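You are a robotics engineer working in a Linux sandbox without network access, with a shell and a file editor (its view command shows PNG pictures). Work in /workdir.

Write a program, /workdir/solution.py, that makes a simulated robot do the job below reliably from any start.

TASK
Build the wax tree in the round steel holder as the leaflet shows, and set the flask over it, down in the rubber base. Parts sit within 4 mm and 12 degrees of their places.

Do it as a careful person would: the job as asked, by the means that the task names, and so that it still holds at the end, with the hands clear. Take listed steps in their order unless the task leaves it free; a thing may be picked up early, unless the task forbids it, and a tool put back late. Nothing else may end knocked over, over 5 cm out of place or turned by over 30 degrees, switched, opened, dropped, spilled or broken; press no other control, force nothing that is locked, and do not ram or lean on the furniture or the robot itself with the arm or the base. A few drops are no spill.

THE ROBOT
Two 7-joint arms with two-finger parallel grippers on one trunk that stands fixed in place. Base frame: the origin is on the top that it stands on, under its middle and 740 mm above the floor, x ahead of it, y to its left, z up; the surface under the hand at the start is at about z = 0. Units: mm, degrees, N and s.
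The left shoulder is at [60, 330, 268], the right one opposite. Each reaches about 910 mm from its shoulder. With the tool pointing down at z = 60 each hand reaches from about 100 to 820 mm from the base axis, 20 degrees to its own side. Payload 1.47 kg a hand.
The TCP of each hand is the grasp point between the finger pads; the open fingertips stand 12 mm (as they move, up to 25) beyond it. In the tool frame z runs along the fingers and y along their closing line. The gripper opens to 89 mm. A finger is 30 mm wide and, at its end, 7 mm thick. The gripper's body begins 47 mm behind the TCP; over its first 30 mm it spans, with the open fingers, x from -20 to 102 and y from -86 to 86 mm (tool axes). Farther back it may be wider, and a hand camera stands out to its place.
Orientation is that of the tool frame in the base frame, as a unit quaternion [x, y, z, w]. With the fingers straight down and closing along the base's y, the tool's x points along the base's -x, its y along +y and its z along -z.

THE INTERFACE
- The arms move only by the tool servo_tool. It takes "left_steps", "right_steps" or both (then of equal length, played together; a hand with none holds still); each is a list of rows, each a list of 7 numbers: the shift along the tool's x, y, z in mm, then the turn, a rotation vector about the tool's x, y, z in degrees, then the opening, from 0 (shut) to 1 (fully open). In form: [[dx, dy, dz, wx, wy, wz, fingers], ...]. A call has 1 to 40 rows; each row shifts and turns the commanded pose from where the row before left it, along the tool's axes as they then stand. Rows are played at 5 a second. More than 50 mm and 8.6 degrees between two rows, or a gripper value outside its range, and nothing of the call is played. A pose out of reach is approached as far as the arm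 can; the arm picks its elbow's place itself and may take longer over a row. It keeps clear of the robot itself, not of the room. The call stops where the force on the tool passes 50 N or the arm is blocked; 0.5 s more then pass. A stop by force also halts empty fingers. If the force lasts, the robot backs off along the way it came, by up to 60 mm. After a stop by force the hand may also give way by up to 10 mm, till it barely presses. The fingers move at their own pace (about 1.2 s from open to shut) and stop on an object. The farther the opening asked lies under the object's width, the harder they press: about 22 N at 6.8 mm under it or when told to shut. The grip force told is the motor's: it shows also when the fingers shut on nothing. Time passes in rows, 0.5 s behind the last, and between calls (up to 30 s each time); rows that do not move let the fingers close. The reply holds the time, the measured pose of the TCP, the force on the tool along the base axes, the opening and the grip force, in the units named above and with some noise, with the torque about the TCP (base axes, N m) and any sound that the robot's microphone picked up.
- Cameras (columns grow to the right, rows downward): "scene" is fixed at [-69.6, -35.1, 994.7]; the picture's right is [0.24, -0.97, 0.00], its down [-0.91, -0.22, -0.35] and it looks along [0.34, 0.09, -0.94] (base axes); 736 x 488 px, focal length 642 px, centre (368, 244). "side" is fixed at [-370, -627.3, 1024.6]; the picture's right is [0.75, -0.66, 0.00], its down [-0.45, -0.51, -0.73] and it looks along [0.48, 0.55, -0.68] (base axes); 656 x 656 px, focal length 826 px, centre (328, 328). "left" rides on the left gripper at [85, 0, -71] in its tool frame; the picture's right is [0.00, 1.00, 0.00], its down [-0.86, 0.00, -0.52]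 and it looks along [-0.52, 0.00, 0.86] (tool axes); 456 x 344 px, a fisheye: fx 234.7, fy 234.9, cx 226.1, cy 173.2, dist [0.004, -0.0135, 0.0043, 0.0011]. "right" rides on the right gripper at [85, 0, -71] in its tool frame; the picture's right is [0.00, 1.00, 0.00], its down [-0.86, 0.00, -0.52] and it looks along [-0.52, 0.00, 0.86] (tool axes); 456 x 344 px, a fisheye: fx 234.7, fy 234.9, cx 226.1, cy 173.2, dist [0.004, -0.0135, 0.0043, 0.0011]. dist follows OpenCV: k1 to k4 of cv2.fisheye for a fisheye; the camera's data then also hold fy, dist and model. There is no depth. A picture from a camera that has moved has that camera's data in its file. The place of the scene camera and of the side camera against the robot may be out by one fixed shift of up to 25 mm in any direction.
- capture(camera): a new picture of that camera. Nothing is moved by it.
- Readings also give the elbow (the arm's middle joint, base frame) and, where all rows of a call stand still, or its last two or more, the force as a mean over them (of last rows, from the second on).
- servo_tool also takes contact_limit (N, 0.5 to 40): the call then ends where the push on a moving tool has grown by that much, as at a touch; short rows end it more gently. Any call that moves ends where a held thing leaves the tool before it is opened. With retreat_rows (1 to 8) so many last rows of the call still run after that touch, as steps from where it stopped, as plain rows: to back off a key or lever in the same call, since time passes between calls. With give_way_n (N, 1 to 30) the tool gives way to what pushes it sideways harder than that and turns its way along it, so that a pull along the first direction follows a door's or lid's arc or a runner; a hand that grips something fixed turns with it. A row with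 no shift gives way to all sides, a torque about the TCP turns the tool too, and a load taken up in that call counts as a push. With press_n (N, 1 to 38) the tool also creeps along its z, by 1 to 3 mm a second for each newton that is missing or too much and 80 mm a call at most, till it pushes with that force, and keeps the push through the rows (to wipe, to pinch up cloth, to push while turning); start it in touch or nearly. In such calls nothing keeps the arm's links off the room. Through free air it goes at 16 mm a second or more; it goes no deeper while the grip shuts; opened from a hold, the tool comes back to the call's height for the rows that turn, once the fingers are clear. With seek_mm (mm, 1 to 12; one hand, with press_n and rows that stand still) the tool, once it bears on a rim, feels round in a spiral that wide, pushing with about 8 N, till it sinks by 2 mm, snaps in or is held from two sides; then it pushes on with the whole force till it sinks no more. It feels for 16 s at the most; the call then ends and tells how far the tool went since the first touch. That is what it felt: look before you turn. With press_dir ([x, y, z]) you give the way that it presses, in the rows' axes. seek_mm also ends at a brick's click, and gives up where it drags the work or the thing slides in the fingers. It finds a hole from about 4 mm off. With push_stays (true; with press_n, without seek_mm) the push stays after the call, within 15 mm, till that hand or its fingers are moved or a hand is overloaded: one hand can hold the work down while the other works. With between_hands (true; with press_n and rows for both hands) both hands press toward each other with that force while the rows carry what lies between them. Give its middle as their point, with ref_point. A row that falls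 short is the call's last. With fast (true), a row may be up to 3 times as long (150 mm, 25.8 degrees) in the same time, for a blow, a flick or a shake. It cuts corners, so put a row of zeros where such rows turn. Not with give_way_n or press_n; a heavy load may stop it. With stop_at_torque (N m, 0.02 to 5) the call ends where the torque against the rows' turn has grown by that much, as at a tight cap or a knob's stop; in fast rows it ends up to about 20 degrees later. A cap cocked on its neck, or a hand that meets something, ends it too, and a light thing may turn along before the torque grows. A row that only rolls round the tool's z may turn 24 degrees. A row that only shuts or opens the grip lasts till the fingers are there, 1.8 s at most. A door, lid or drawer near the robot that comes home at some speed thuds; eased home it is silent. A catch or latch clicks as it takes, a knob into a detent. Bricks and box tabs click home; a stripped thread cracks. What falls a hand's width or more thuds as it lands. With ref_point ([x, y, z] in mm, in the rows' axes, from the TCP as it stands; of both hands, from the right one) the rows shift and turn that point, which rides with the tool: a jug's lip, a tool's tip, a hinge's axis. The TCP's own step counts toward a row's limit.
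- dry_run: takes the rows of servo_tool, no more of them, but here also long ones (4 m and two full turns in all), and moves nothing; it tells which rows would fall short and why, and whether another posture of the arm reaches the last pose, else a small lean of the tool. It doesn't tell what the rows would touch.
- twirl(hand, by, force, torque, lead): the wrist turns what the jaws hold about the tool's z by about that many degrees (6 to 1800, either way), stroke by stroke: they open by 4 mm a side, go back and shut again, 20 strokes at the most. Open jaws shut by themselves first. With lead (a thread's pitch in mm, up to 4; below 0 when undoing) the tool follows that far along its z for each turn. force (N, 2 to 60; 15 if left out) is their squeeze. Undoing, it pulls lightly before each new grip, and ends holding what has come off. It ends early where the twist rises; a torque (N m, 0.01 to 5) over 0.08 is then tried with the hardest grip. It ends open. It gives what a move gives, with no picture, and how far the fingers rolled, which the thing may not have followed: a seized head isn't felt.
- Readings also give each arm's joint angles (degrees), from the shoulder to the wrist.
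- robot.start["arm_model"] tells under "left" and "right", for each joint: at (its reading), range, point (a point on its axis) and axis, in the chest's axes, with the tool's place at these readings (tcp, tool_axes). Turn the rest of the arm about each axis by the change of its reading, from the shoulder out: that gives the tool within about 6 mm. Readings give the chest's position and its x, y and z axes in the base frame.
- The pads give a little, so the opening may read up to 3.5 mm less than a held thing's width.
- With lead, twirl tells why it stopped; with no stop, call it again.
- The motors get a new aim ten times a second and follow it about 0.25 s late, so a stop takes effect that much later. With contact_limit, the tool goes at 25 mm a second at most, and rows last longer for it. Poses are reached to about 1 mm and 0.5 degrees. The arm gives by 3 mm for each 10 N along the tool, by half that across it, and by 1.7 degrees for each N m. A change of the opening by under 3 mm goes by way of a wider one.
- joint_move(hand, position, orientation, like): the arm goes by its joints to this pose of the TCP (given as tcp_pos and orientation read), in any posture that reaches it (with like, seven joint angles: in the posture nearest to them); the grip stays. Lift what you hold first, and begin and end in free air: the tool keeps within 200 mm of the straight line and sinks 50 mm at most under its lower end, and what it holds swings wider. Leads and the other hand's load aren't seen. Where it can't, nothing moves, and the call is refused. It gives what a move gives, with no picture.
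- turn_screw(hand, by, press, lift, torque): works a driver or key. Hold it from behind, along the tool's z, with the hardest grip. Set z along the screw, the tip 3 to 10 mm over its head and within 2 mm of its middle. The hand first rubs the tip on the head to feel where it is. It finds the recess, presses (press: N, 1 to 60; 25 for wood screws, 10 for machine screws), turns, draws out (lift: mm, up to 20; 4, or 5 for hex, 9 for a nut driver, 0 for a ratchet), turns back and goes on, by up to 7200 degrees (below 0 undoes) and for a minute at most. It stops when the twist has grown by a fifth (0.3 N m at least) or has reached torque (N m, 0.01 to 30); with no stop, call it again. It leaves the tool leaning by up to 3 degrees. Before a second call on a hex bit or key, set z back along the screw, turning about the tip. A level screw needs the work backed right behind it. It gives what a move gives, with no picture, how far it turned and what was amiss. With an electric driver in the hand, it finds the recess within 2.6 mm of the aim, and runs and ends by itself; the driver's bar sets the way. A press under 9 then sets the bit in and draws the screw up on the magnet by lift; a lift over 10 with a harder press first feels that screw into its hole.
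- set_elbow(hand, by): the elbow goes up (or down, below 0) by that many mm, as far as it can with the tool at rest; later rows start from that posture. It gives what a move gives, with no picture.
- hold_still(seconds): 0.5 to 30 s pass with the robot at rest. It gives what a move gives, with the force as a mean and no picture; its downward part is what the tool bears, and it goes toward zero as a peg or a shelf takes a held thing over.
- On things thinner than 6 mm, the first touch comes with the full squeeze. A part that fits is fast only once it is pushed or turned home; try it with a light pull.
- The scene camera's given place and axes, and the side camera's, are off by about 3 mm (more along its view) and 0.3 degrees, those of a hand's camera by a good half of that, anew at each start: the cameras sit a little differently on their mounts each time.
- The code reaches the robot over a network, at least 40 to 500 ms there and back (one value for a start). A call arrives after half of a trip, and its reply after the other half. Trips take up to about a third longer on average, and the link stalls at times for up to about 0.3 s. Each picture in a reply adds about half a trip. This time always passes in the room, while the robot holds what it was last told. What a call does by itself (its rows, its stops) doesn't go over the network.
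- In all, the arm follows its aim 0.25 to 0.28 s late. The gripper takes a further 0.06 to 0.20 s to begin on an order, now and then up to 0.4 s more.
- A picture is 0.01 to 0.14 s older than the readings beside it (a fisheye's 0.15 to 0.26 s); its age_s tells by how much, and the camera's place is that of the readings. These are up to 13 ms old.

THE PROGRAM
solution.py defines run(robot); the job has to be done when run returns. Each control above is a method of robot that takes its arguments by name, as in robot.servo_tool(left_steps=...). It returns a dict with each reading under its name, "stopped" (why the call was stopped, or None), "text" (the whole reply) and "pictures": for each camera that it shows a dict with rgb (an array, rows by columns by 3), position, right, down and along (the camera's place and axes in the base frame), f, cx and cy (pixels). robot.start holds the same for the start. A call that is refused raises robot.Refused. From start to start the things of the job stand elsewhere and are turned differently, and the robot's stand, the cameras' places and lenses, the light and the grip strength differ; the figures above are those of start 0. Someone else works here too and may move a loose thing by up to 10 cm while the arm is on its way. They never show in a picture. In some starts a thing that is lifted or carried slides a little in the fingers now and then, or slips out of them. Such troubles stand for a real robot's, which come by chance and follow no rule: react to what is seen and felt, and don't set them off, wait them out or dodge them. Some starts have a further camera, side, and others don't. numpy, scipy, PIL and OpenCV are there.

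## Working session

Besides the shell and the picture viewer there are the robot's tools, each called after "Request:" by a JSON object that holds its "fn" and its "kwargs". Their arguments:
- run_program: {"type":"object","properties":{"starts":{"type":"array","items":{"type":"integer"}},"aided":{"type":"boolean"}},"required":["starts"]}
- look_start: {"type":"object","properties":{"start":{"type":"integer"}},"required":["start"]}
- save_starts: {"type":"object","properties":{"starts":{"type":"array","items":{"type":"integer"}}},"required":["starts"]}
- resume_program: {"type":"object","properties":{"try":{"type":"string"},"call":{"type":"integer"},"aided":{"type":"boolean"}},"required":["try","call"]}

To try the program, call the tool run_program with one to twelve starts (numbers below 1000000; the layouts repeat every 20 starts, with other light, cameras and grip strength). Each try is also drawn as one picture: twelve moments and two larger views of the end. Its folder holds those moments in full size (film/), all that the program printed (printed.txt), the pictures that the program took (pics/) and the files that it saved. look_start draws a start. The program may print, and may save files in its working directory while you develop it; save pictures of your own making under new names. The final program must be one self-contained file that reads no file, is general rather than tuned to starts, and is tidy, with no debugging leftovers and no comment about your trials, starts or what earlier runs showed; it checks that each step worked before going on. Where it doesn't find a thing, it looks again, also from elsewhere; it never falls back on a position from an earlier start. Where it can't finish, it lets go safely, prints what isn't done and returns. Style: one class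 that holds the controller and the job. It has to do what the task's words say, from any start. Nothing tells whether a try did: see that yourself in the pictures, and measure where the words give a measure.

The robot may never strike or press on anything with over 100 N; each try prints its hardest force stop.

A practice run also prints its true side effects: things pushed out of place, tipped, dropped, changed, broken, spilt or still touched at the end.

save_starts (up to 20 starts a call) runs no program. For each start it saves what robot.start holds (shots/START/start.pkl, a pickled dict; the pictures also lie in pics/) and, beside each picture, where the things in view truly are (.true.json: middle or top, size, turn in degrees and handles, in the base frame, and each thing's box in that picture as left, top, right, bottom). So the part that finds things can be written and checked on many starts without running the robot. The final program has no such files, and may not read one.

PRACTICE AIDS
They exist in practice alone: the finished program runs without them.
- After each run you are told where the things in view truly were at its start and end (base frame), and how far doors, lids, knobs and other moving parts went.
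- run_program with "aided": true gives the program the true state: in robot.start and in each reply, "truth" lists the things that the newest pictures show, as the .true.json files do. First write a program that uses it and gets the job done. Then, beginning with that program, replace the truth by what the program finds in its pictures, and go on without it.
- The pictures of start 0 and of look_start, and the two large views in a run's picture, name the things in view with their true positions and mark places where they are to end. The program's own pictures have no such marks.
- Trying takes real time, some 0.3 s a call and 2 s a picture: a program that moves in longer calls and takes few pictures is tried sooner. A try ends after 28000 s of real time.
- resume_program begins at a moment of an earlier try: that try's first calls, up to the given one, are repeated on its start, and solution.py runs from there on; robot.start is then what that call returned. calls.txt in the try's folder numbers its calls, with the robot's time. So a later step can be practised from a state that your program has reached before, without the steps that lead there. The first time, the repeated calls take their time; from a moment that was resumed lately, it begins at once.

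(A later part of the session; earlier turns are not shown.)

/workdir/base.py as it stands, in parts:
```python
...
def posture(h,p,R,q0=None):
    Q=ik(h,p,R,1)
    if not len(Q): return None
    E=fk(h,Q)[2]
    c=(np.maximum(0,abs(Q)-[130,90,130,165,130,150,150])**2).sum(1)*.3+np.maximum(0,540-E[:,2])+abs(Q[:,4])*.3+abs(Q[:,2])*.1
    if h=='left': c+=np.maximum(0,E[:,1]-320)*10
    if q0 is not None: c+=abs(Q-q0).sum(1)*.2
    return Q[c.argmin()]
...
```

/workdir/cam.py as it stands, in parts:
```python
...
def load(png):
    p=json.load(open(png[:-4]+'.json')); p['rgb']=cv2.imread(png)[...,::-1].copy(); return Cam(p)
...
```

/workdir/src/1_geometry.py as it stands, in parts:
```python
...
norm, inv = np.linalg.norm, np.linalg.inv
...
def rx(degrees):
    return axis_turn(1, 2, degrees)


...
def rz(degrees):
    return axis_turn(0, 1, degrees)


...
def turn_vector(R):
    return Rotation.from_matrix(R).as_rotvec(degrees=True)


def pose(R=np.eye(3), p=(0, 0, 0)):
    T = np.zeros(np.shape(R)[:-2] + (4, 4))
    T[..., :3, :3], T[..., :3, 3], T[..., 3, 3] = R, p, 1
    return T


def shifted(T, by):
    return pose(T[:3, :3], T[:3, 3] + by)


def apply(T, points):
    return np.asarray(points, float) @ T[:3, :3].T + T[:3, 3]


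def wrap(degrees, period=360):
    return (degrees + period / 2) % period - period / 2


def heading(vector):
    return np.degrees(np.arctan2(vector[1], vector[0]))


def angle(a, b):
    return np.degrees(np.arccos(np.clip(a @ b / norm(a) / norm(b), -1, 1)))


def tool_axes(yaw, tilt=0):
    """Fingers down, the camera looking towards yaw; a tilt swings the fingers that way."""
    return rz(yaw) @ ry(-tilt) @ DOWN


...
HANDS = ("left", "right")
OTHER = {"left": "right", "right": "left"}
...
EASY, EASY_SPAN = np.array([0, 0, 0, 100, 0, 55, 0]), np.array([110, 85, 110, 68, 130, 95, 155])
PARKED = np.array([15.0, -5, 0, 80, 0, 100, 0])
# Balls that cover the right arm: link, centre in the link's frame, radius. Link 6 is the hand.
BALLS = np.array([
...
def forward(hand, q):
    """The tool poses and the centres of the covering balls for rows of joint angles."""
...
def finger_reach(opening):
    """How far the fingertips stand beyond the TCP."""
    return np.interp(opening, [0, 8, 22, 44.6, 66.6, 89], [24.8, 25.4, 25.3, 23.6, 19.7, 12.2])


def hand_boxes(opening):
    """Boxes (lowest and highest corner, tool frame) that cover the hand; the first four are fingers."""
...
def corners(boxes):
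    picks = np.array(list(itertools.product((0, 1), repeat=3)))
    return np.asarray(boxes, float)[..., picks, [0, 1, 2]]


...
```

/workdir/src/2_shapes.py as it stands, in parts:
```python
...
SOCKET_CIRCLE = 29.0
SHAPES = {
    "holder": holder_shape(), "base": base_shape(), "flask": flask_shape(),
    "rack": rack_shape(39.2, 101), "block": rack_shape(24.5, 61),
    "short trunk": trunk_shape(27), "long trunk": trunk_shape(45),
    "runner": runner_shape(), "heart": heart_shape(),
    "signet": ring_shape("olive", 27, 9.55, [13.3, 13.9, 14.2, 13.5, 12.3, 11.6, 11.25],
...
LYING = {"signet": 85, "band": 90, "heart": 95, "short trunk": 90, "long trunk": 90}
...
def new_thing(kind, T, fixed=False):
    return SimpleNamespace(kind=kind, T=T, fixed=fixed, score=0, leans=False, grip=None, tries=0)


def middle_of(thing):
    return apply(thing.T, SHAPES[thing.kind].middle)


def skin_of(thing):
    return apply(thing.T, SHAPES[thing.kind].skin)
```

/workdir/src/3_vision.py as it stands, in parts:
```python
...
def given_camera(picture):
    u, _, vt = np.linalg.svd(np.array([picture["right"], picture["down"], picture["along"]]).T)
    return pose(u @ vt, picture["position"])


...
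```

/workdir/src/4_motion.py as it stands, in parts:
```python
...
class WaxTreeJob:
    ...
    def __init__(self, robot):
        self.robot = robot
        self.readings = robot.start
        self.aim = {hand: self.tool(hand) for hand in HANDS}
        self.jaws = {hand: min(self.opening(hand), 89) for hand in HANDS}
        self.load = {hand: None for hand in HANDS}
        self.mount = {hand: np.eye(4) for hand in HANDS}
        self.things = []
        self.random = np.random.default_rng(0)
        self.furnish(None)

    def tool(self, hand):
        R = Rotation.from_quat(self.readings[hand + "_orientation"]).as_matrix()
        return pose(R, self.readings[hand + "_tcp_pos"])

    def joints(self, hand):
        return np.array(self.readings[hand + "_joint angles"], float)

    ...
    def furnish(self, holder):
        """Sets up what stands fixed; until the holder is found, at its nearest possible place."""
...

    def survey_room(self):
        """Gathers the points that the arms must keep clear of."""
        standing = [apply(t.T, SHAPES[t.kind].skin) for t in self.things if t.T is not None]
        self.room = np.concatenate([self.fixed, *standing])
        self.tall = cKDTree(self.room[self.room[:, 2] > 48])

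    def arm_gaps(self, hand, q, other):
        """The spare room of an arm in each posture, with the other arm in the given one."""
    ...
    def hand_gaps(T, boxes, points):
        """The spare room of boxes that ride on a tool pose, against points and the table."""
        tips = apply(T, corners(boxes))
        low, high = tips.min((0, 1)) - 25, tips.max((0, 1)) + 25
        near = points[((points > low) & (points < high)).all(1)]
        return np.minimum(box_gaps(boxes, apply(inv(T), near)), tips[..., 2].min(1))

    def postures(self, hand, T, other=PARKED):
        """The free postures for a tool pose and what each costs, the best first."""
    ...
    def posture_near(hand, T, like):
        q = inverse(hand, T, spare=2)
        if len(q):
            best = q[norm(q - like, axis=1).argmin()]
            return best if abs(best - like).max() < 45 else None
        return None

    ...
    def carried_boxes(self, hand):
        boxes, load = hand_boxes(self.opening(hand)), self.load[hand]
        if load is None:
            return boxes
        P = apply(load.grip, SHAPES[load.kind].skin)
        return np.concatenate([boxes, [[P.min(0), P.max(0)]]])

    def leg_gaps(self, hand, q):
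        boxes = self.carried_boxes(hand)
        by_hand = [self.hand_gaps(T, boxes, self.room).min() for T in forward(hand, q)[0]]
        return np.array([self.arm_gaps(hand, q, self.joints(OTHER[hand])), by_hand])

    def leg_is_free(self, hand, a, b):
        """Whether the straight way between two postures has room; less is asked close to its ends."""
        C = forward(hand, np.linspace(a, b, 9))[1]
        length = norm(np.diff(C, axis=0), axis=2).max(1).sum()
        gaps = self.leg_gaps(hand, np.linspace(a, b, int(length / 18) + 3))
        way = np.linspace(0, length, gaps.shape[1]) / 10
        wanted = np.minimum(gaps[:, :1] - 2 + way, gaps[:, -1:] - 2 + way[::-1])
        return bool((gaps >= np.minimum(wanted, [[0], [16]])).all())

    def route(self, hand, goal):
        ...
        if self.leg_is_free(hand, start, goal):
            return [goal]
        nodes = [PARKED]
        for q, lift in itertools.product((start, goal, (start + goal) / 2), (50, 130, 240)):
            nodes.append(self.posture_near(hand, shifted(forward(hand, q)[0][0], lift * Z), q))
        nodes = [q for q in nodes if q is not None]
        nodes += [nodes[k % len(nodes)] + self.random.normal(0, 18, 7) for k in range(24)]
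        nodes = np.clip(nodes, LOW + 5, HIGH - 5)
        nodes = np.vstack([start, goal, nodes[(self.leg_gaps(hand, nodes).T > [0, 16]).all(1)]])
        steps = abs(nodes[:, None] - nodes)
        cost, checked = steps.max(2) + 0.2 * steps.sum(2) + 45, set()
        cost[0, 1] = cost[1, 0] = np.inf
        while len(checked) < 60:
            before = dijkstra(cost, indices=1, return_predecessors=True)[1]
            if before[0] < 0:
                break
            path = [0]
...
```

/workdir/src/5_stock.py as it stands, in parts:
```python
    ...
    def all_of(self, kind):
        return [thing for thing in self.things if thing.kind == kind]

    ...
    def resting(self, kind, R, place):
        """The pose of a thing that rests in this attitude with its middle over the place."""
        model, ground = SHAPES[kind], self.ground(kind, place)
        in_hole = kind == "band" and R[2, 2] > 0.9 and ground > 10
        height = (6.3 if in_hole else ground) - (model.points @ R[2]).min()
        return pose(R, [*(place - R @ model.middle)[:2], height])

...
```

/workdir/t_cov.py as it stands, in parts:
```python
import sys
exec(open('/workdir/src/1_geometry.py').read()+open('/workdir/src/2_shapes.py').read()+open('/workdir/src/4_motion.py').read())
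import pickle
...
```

```bash
cd /workdir; python - <<'EOF'
import re
p='src/1_geometry.py';s=open(p).read()
s=s.replace("PARKED = np.array([15.0, -5, 0, 80, 0, 100, 0])\n","# The camera of a parked arm sees from the side what the other arm holds up in the second posture.\nPARKED, SHOWN = np.array([[0.0, -12, 2, 100, 33, 100, -15], [36, -4, 4, 95, 15, 62, 55]])\n")
open(p,'w').write(s)
p='src/2_shapes.py';s=open(p).read()
s=s.replace("score=0, leans=False, grip=None, tries=0)","score=0, leans=False, views=[])")
open(p,'w').write(s)
p='src/4_motion.py';s=open(p).read()
s=s.replace('''        self.mount = {hand: np.eye(4) for hand in HANDS}
        self.things = []
''','''        self.mount = {hand: inv(self.tool(hand)) @ given_camera(robot.start["pictures"][hand])
                      for hand in HANDS}
        self.things, self.tree, self.failed = [], {}, []
        self.holder, self.floor = np.array([290.0, -20, 0]), 145
''')
s=s.replace('''        boxes = self.carried_boxes(hand)
        by_hand = [self.hand_gaps(T, boxes, self.room).min() for T in forward(hand, q)[0]]
        return np.array([self.arm_gaps(hand, q, self.joints(OTHER[hand])), by_hand])
''','''        """For each posture the room to spare for the arm, for the hand, and above the floor height."""
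        boxes, tools = self.carried_boxes(hand), forward(hand, q)[0]
        by_hand = [self.hand_gaps(T, boxes, self.room).min() - 20 for T in tools]
        height = [apply(T, corners(boxes))[..., 2].min() - self.floor for T in tools]
        return np.array([self.arm_gaps(hand, q, self.joints(OTHER[hand])), by_hand, height])
''')
s=s.replace("np.minimum(wanted, [[0], [16]])","np.minimum(wanted, 0)")
s=s.replace("nodes[(self.leg_gaps(hand, nodes).T > [0, 16]).all(1)]","nodes[(self.leg_gaps(hand, nodes) > 0).all(0)]")
s=s.replace("P = apply(load.grip, SHAPES[load.kind].skin)","P = apply(load.T, SHAPES[load.kind].skin)")
s=s.replace('''        standing = [apply(t.T, SHAPES[t.kind].skin) for t in self.things if t.T is not None]
        self.room = np.concatenate([self.fixed, *standing])
''','''        self.room = self.room_without(None)
''')
s=s.replace('''    def survey_room(self):''','''    def room_without(self, thing):
        return np.concatenate([self.fixed, *(skin_of(t) for t in self.things if t is not thing)])

    def survey_room(self):''')
open(p,'w').write(s)
EOF
cat > src/2b_holds.py <<'EOF'

# ---------------------------------------------------------------- grips and seats

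def hold(frame, tilt, width, below, gap, cost=0, exact=True):
    """A way to grip a part. The frame lies at the point to be gripped, z up, y along the closing line.

    The fingers reach `below` under that point; tilted, they do so with one corner. The result's
    grip is the part's pose in the tool frame. An inexact hold only serves to move a part aside.
    """
    R, a = tool_axes(0, tilt), np.radians(abs(tilt))
    inset = below / (np.sin(a) + np.cos(a))
    contact = np.array([np.sign(tilt) * (15 - inset), 0, finger_reach(width) - inset])
    return SimpleNamespace(grip=inv(frame @ pose(R, -R @ contact)), contact=contact, width=width,
                           opening=width + 2 * gap, cost=cost, exact=exact)


def upright_holds(tips, width, gap, yaw_step, tilts=(0, 25, -25)):
    return [hold(pose(rz(yaw), (tips + 6) * Z), tilt, width, 6, gap, 2 * abs(tilt))
            for yaw in range(0, 360, yaw_step) for tilt in tilts]


def lying_frames(height):
    for up, along in itertools.product((Y, -Y), (Z, -Z)):
        yield pose(np.array([along, np.cross(up, along), up]).T, height * Z)


def lying_holds(height, width, below):
    return [hold(frame, tilt, width, below, 3, 30 + abs(abs(tilt) - 45))
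            for frame in lying_frames(height) for tilt in (0, 25, -25, 35, -35, 45, -45, 55, -55, 62, -62)]


def wall_holds(height, radius, width):
    """One finger's corner inside a lying ring, the other outside."""
    return [hold(frame @ pose(rz(way)) @ pose(p=side * radius * Y), tilt, width, 3.4, 2.6, 90, False)
            for frame in lying_frames(height) for way in (0, 40, -40) for side in (1, -1)
            for tilt in (45, -45)]


HOLDS = {
    "base": upright_holds(7, 16, 5, 30),
    "short trunk": upright_holds(10, 11.9, 4, 30) + lying_holds(14, 11.9, 4.5),
    "long trunk": upright_holds(32, 11.9, 3, 18) + lying_holds(34, 11.9, 4.5),
    "runner": upright_holds(8.5, 15, 2.5, 18, (0,)),
    "heart": upright_holds(27.4, 5.8, 3, 180) + lying_holds(30, 23.6, 2.6),
    "signet": upright_holds(31, 10.5, 2.5, 180) + lying_holds(27.3, 23.2, 3.4) + wall_holds(27, 10.6, 2.8),
    "band": upright_holds(24, 8.8, 3, 180) + lying_holds(26.5, 23.2, 3.4) + wall_holds(26.5, 10.3, 3.2),
    "flask": [hold(pose(rz(yaw)) @ pose(p=(0, 47.8 * side, 106)), 0, 4.4, 6, 4)
              for yaw in range(0, 360, 18) for side in (1, -1)]}


def new_seat(name, kind, on, height, depth, push, yaw=None, radius=0):
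    """A part's place on another: its height there, how deep it goes in, how hard it may be pushed."""
    return SimpleNamespace(name=name, kind=kind, on=on, height=height, depth=depth, push=push,
                           yaw=yaw, radius=radius)


def ring_seats(kind, runner):
    return [new_seat(f"{kind} {k + 1}", kind, runner, 2.6, 8, 8, yaw, SOCKET_CIRCLE)
            for k, yaw in enumerate((36, -36, 108, -108, 180))]


SEATS = [new_seat("rubber base", "base", "holder", 4, 6, 25),
         new_seat("short trunk", "short trunk", "rubber base", 8.3, 7.7, 20),
         new_seat("lower runner", "runner", "short trunk", 19.2, 7.8, 12, 180),
         *ring_seats("signet", "lower runner"),
         new_seat("long trunk", "long trunk", "lower runner", 10.2, 7.8, 14),
         new_seat("upper runner", "runner", "long trunk", 37.2, 7.8, 12, 180),
         *ring_seats("band", "upper runner"),
         new_seat("heart", "heart", "upper runner", 10.2, 7.8, 12, 90),
         new_seat("flask", "flask", "rubber base", 5, 14, 20)]


EOF
cat > src/7_plan.py <<'EOF'
    # ------------------------------------------------------------ choosing grips

    def place_of(self, seat):
        """Where a part's foot belongs, on its support as that now stands."""
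        offset = rz((seat.yaw or 0) - 180) @ [seat.radius, 0, seat.height]
        return apply(self.tree[seat.on].T, offset)

    def yaw_error(self, seat, T):
        return 0 if seat.yaw is None else wrap(heading(T[:, 0]) - seat.yaw, SHAPES[seat.kind].period)

    def seat_goals(self, seat):
        """The poses in which a part may go into its seat. Flat parts can be turned afterwards."""
        goals, step = [], {"runner": 72, "flask": 18, "long trunk": 18}.get(seat.kind, 15 if seat.yaw else 30)
        for yaw in range(0, 360, step):
            T = pose(rz((seat.yaw or 0) + yaw), self.place_of(seat))
            off = abs(self.yaw_error(seat, T))
            goals.append(SimpleNamespace(T=T, seat=seat, cost=(70 + 0.3 * off) * (off > 1),
                                         rise=140 if seat.kind == "flask" else 55))
        return goals

    def table_goals(self, thing):
        """Poses on free spots of the mat; a lying part is best left with its foot away from the robot."""
        model = SHAPES[thing.kind]
        spots = np.stack(np.meshgrid(np.arange(190.0, 500, 15), np.arange(-300.0, 420, 15), [0]), -1)
        spots = spots.reshape(-1, 3)
        room = cKDTree(self.room_without(thing)[:, :2]).query(spots[:, :2])[0] - model.size
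        cost = 0.2 * norm(spots - [330, 30, 0], axis=1) + 3 * np.maximum(0, 45 - room)
        cost[(room < 15) | (norm(spots - self.holder, axis=1) < 85 + model.size)] = np.inf
        stances = [(0, 60 * (model.period == 180 and thing.kind != "heart"))]
        stances += [(LYING[thing.kind], 0), (-LYING[thing.kind], 0)] if thing.kind in LYING else []
        goals = []
        for _ in range(4):
            k = cost.argmin()
            for (lean, extra), yaw in itertools.product(stances, range(0, 360, 30)):
                T = self.resting(thing.kind, rz(yaw) @ rx(lean), spots[k])
                extra += 0.8 * angle(T[:3, 2], -X) * (lean != 0)
                goals.append(SimpleNamespace(T=T, seat=None, cost=cost[k] + extra, rise=55))
            cost[norm(spots - spots[k], axis=1) < 90] = np.inf
        return [goal for goal in goals if goal.cost < np.inf]

    @staticmethod
    def way_out(T):
        """The steepest direction along the pads."""
        way = Z - T[:3, 1] * T[2, 1]
        return way / norm(way)

    def tightness(self, T, opening, room, rise):
        """What the lack of room costs when the hand comes down to T; infinite where it would touch."""
        boxes, way = hand_boxes(opening), self.way_out(T)
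        spare = np.where(np.arange(len(boxes)) < 4, 0, 2.5)
        if (self.hand_gaps(T, boxes, room) <= spare).any():
            return np.inf
        gap = min((self.hand_gaps(shifted(T, up * way), boxes, room) - spare).min()
                  for up in (3, *range(15, rise, 20)))
        return 12 * max(0, 3.5 - gap) ** 2 if gap > 0.3 else np.inf

    def access(self, hand, T, opening, room, rise, known):
        """The postures at and above a tool pose, with their cost; `known` keeps earlier answers."""
        key = (opening, (T.round(2) + 0).tobytes())
        if key not in known:
            known[key] = self.tightness(T, opening, room, rise)
        if (hand, key) not in known:
            known[hand, key] = None
            found = zip(*self.postures(hand, T)) if known[key] < np.inf else ()
            for q, cost in itertools.islice(found, 0, 20, 4):
                above = self.posture_near(hand, shifted(T, rise * self.way_out(T)), q)
                if above is not None and self.arm_gaps(hand, above, PARKED)[0] > 0:
                    cost += sum(120 for by, F in self.failed if by == hand and alike(F, T, 12, 15))
                    known[hand, key] = SimpleNamespace(at=q, above=above, cost=cost + known[key])
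                    break
        return known[hand, key]

    def best_goal(self, hand, grip, opening, goals, known):
        """The cheapest goal for a part that is held so, as (cost, goal, access), or None."""
        best = None
        for goal in sorted(goals, key=lambda goal: goal.cost):
            T = goal.T @ inv(grip)
            if T[2, 2] < -0.35 and (best is None or goal.cost + 30 < best[0]):
                way = self.access(hand, T, opening, self.room, goal.rise, known)
                if way and (best is None or goal.cost + way.cost < best[0]):
                    best = goal.cost + way.cost, goal, way
        return best

    def plan(self, things, goals):
        """The cheapest thing, hand and hold that lead to one of the goals, or None."""
        picks, known, placings = [], {}, {}
        aside = all(goal.seat is None for goal in goals)
        for thing in things:
            room, tried = self.room_without(thing), {}
            in_holder = norm((middle_of(thing) - self.holder)[:2]) < 70
            for grasp, hand in itertools.product(HOLDS[thing.kind], HANDS):
                T = thing.T @ inv(grasp.grip)
                useful = any((goal.T @ inv(grasp.grip))[2, 2] < -0.35 for goal in goals)
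                if T[2, 2] < -0.35 and abs(T[2, 1]) < 0.6 and useful and (grasp.exact or aside):
                    way = self.access(hand, T, grasp.opening, room, 55, tried)
                    if way:
                        cost = grasp.cost + way.cost + 200 * (not in_holder)
                        picks.append(SimpleNamespace(thing=thing, hand=hand, hold=grasp, way=way, cost=cost))
        best, lowest = None, np.inf
        for pick in sorted(picks, key=lambda pick: pick.cost):
            if pick.cost + 30 > lowest:
                break
            key = pick.hand, id(pick.hold)
            if key not in placings:
                placings[key] = self.best_goal(pick.hand, pick.hold.grip, pick.hold.opening, goals, known)
            if placings[key] and pick.cost + placings[key][0] < lowest:
                best, lowest = pick, pick.cost + placings[key][0]
        return best

EOF
cat >> src/1_geometry.py <<'EOF'
EOF
python - <<'EOF'
p='/workdir/src/1_geometry.py';s=open(p).read()
s=s.replace('''def tool_axes(''','''def alike(A, B, shift, spin):
    return norm(A[:3, 3] - B[:3, 3]) < shift and norm(turn_vector(A[:3, :3].T @ B[:3, :3])) < spin


def tool_axes(''')
open(p,'w').write(s)
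EOF
cat > t11.py <<'EOF'
exec(open('/workdir/data.py').read())
exec(open('/workdir/src/2b_holds.py').read())
exec(''.join(open(f).read() for f in sorted(glob.glob('/workdir/src/[457]_*.py'))))
def mk(s):
    j=WaxTreeJob.__new__(WaxTreeJob);j.load={'left':None,'right':None};j.failed=[];j.floor=60;j.random=np.random.default_rng(0)
    j.readings={h+'_joint angles':PARKED for h in HANDS}
    det=pickle.load(open('v/det%d.pkl'%s,'rb'));fit_,_=pickle.load(open('v/fit%d.pkl'%s,'rb'))
    j.things=[new_thing(t.kind,t.T,t.kind=='holder') for t in fit_]+[new_thing(t.kind,t.T,t.kind=='block') for t in det if t.kind in('rack','block','flask')]
    H=j.all_of('holder')[0];j.holder=H.T[:3,3];j.tree={'holder':H};j.furnish(j.holder);return j
def desc(j,m,goals):
    c,g,w=j.best_goal(m.hand,m.hold.grip,m.hold.opening,goals,{});T=m.thing.T@inv(m.hold.grip);G=g.T@inv(m.hold.grip)
    return g,'%s%s%.0f/%.0f(%.0f+%.0f)'%(m.hand[0],'' if m.hold.exact else 'W',angle(T[:3,2],-Z),angle(G[:3,2],-Z),m.way.cost,w.cost)
if __name__=='__main__':
  for s in map(int,sys.argv[1:]):
    j=mk(s);out=[];t0=_t.time()
    for seat in SEATS:
        for k in range(8):
            stray=[t for t in j.things if not t.fixed and seat.kind=='base' and t.kind!='rack' and norm((skin_of(t)-j.holder)[:,:2],axis=1).min()<60]
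            parts=[t for t in j.all_of(seat.kind) if not t.fixed];goals=j.seat_goals(seat)
            m=None if stray else j.plan(parts,goals)
            if m:
                g,d=desc(j,m,goals);out.append(seat.kind[:2]+':'+d+('t%.0f'%j.yaw_error(seat,g.T) if g.cost else ''));m.thing.T=pose(rz(seat.yaw or 0),g.T[:3,3]);m.thing.fixed=True;j.tree[seat.name]=m.thing;j.survey_room();break
            for t in stray or parts:
                goals=j.table_goals(t);m=j.plan([t],goals)
                if m: break
            if not m: out.append('FAIL '+seat.name+str([(t.kind,middle_of(t).round()) for t in stray or parts]));break
            g,d=desc(j,m,goals);out.append('RELAY-'+t.kind[:2]+':'+d);t.T=g.T;j.survey_room()
        if seat.name not in j.tree:
            t=parts[0];t.T=pose(rz(seat.yaw or 0),j.place_of(seat));t.fixed=True;j.tree[seat.name]=t;j.survey_room()
    print(s,'%.0fs'%(_t.time()-t0),' '.join(out),flush=True)
EOF
OMP_NUM_THREADS=1 python t11.py 0
```

```text
0 50s RELAY-si:lW41/41(28+42) RELAY-he:l0/0(25+29) ba:r0/0(26+27) sh:l0/0(29+29) ru:l0/0(23+24) si:r40/45(36+33) si:l40/45(58+46) si:l40/45(67+54) si:r40/45(40+58) si:l40/45(55+65)t45 lo:r0/0(26+26) ru:l0/0(29+27) ba:l0/0(28+29) ba:r0/0(34+31) ba:r0/0(34+22) ba:r0/0(34+21) ba:r0/0(38+23) he:l0/0(29+22) fl:l0/0(18+25)
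```

```bash
cd /workdir; export OMP_NUM_THREADS=1; (python t11.py 1 2 3 4 5 6 7 8 9 10 > v/a.txt 2>&1 &  python t11.py 11 12 13 14 15 16 17 18 19 > v/b.txt 2>&1; wait); cat v/a.txt v/b.txt | python -c "
import sys,re
for l in sys.stdin:
    w=l.split(' ');keep=[]
    for x in w:
        m=re.search(r':[lr]0/0\((\d+)\+(\d+)\)$',x.strip())
        if m and int(m[1])<80 and int(m[2])<80 and 'RELAY' not in x: continue
        keep.append(x.strip())
    print(' '.join(keep).replace('RELAY','R'))
"
```

```text
1 43s R-lo:l0/0(24+28) si:l40/45(15+50) si:l40/45(58+46) si:l40/45(68+54) si:r40/45(87+58) si:l40/45(72+65)t45 ru:r0/0(156+23)
2 31s sh:r25/25(60+29) ru:r0/0(101+27) si:r40/45(35+33) si:l40/45(41+47) si:l40/45(41+54) si:r40/45(41+58) si:l40/45(57+65)t45 ru:r0/0(174+23) ba:r25/25(27+26) FAIL flask[('flask', array([-9., -1., 65.]))]
3 34s sh:l25/25(27+23) si:r30/55(27+49) si:l40/45(39+71) si:l40/45(45+73) si:l50/35(70+64) R-si:r30/30(40+50) si:r20/65(97+96)t45
4 45s R-si:lW52/40(44+69) si:r30/55(38+37) si:r40/45(68+24)t-45 si:l57/28(58+66) R-si:rW41/41(40+75) si:r40/45(92+46)t-45 R-si:rW41/41(34+82) si:r30/55(114+106)t-75 ru:r0/0(105+27) ba:r25/25(58+38)
5 48s R-si:r30/30(22+37) R-si:r11/30(39+45) sh:l25/25(65+25) si:l40/45(58+35) si:r40/45(48+24)t-45 si:r30/55(68+145) R-si:lW40/40(202+58) si:l40/45(80+32)t-45 R-si:l30/30(23+35) si:r30/55(49+107)t-75 lo:r25/25(32+30) ru:r0/0(178+23)
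6 61s R-si:l32/40(40+32) R-lo:l0/0(26+28) si:l40/45(46+23) si:l50/35(51+42) si:r40/45(66+94) si:r30/55(53+45)t-45 R-si:l40/40(30+32) si:r40/45(66+92)t-60 ru:r0/0(103+23)
7 66s R-si:l30/30(25+48) R-he:r0/0(25+28) si:l40/45(51+27) si:l40/45(59+39) si:l30/55(42+61) si:l30/55(43+90) si:r30/55(50+59)t60 ru:r0/0(88+30)
8 40s sh:l25/25(24+17) si:r40/45(20+42) si:l40/45(76+40) si:r30/55(46+91) si:l57/28(141+56) R-si:l50/50(63+44) si:r40/45(68+68)t-45 fl:l0/0(166+23)
9 46s R-si:rW49/49(44+38) si:l40/45(44+27) si:l40/45(61+39) si:l30/55(17+80) si:l40/45(70+83) R-si:l30/30(18+31) si:r40/45(90+50)t60
10 89s R-si:lW50/49(45+41) si:r40/45(24+42) si:l40/45(60+40) si:l40/45(97+55) si:r30/55(68+61) si:l30/55(68+61)t-60 lo:l25/25(29+29) ru:r0/0(155+23) he:l0/0(128+22)
11 49s R-sh:r0/0(27+24) R-si:l31/30(32+13) si:l40/45(38+23) si:l50/35(49+43) si:r50/35(119+63) R-si:lW49/49(58+36) si:l20/65(38+66)t-60 R-si:r30/30(35+20) si:r40/45(87+92)t-60 FAIL upper runner[('runner', array([  47., -222.,    6.]))] R-he:l28/28(45+33)
12 41s R-si:l8/30(33+29) si:l40/45(52+23) si:l30/55(13+70) si:l40/45(131+55) R-si:l40/40(45+44) si:r30/55(78+61) R-si:r30/30(38+27) si:l30/55(69+61)t-60 ru:r0/0(237+23)
13 29s R-si:lW40/41(29+44) si:l30/55(52+27) si:l50/35(73+41) si:r40/45(95+93) si:r20/65(111+70)t-60 FAIL signet 5[('signet', array([345.,  25.,   7.]))] lo:l35/35(53+75) FAIL upper runner[('runner', array([115.,  20.,   6.]))]
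14 30s si:l40/45(30+50) si:l40/45(50+46) si:l40/45(58+54) si:r30/55(38+81) si:l40/45(53+65)t45
15 34s ru:l0/0(125+26) si:l40/45(36+23) si:l50/35(41+42) si:r40/45(43+80) si:l30/55(52+31)t-60 R-si:l30/30(43+30) si:r40/45(87+92)t-60 FAIL upper runner[('runner', array([128.,   9.,   6.]))] ba:l25/25(28+31) ba:l25/25(29+28)
16 29s si:l40/45(123+56) R-si:lW49/49(74+36) si:r20/65(69+58)t45 R-si:r40/40(40+60) si:r20/65(95+73)t75 R-si:lW49/49(141+51) si:r50/35(205+44) FAIL signet 5[('signet', array([291.,  21.,   4.]))] ru:r0/0(321+23)
17 50s R-si:r30/40(34+12) sh:l25/25(24+28) si:r40/45(43+33) si:l40/45(56+46) si:l40/45(65+54) si:r40/45(51+58) si:r30/55(67+53)t45
18 58s R-si:rW43/49(64+37) si:r40/45(47+33) si:l40/45(77+46) si:l30/55(67+69) si:r20/65(45+58)t-60 R-si:r21/50(39+44) si:r40/45(76+49)t45
19 66s R-si:r3/20(72+52) R-lo:l0/0(27+33) si:l40/45(72+21) si:l30/55(70+30)t45 si:l50/35(154+58)t-30 si:l57/28(175+75) R-si:l40/40(83+30) si:r40/45(78+85)t-45 ba:l25/25(21+30) ba:l25/25(23+28)
```

```bash
cd /workdir; python - <<'EOF'
p='src/7_plan.py';s=open(p).read()
a=s.index('    def plan(self')
s=s[:a]+'''    def plan(self, things, goals):
        """The cheapest thing, hand and hold that lead to one of the goals, or None."""
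        best, lowest, known, placings = None, np.inf, {}, {}
        aside = all(goal.seat is None for goal in goals)
        least = min((goal.cost for goal in goals), default=np.inf) + 20
        for thing in things:
            room, tried = self.room_without(thing), {}
            bias = 0.5 * min(norm((middle_of(thing) - self.holder)[:2]), 130)
            for grasp in sorted(HOLDS[thing.kind], key=lambda grasp: grasp.cost):
                T = thing.T @ inv(grasp.grip)
                if T[2, 2] > -0.35 or abs(T[2, 1]) > 0.6 or not (grasp.exact or aside) or all(
                        (goal.T @ inv(grasp.grip))[2, 2] > -0.35 for goal in goals):
                    continue
                for hand in HANDS:
                    if bias + grasp.cost + 20 + least > lowest:
                        break
                    way = self.access(hand, T, grasp.opening, room, 55, tried)
                    if way is None or bias + grasp.cost + way.cost + least > lowest:
                        continue
                    key = hand, id(grasp)
                    if key not in placings:
                        placings[key] = self.best_goal(hand, grasp.grip, grasp.opening, goals, known)
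                    if placings[key] and bias + grasp.cost + way.cost + placings[key][0] < lowest:
                        lowest = bias + grasp.cost + way.cost + placings[key][0]
                        best = SimpleNamespace(thing=thing, hand=hand, hold=grasp, way=way, goal=placings[key][1])
        return best

'''
open(p,'w').write(s)
p='src/2b_holds.py';s=open(p).read()
s=s.replace('upright_holds(8.5, 15, 2.5, 18, (0,))','upright_holds(8.5, 15, 2.5, 18)')
s=s.replace('''def upright_holds(tips, width, gap, yaw_step, tilts=(0, 25, -25)):''','''def upright_holds(tips, width, gap, yaw_step):''').replace('for tilt in tilts]','for tilt in (0, 22, -22, 38, -38)]')
open(p,'w').write(s)
p='t11.py';s=open(p).read()
s=s.replace("norm((skin_of(t)-j.holder)[:,:2],axis=1).min()<60]","norm((skin_of(t)-j.holder)[:,:2],axis=1).min()<(72 if t.T[2,2]<.7 else 60)]")
open(p,'w').write(s)
EOF
cat > show11.sh <<'EOF'
cat v/a.txt v/b.txt | python -c "
import sys,re
for l in sys.stdin:
    w=l.split(' ');keep=[]
    for x in w:
        m=re.search(r':[lr]0/0\((\d+)\+(\d+)\)$',x.strip())
        if m and int(m[1])<80 and int(m[2])<80 and 'RELAY' not in x: continue
        keep.append(x.strip())
    print(' '.join(keep).replace('RELAY','R'))
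"
EOF
export OMP_NUM_THREADS=1; (python t11.py 11 13 > v/a.txt 2>&1 &  python t11.py 15 16 > v/b.txt 2>&1; wait); sh show11.sh
```

```text
11 59s R-sh:r0/0(27+24) R-si:l31/30(32+13) si:l40/45(38+23) si:l50/35(49+43) si:r50/35(119+63) R-si:lW49/49(58+36) si:l20/65(38+66)t-60 R-si:r30/30(35+20) si:r40/45(87+92)t-60 ru:r38/38(38+20) he:l38/38(91+30)
13 53s R-si:lW40/41(29+44) R-si:rW47/40(45+72) si:l40/45(67+23) si:l50/35(73+41) si:r30/55(57+106) si:r30/55(88+45)t-45 si:r20/65(111+185)t-60 lo:l35/35(53+75) ru:r22/22(27+20)
15 53s ru:r22/22(26+20) si:l40/45(36+23) si:l50/35(41+42) si:r40/45(43+80) si:l30/55(52+31)t-60 R-si:l30/30(43+30) si:r40/45(87+92)t-60 ru:r22/22(26+18) ba:r22/22(32+22) ba:r22/22(33+29)
16 39s R-si:rW39/50(48+68) si:r30/55(43+33) si:l40/45(123+47)t-45 R-si:lW49/49(74+36) si:r20/65(69+73)t75 R-si:r40/40(40+60) si:r50/35(205+44) R-si:lW49/49(141+51) si:r50/35(205+53)t90 ru:r22/22(31+18)
```

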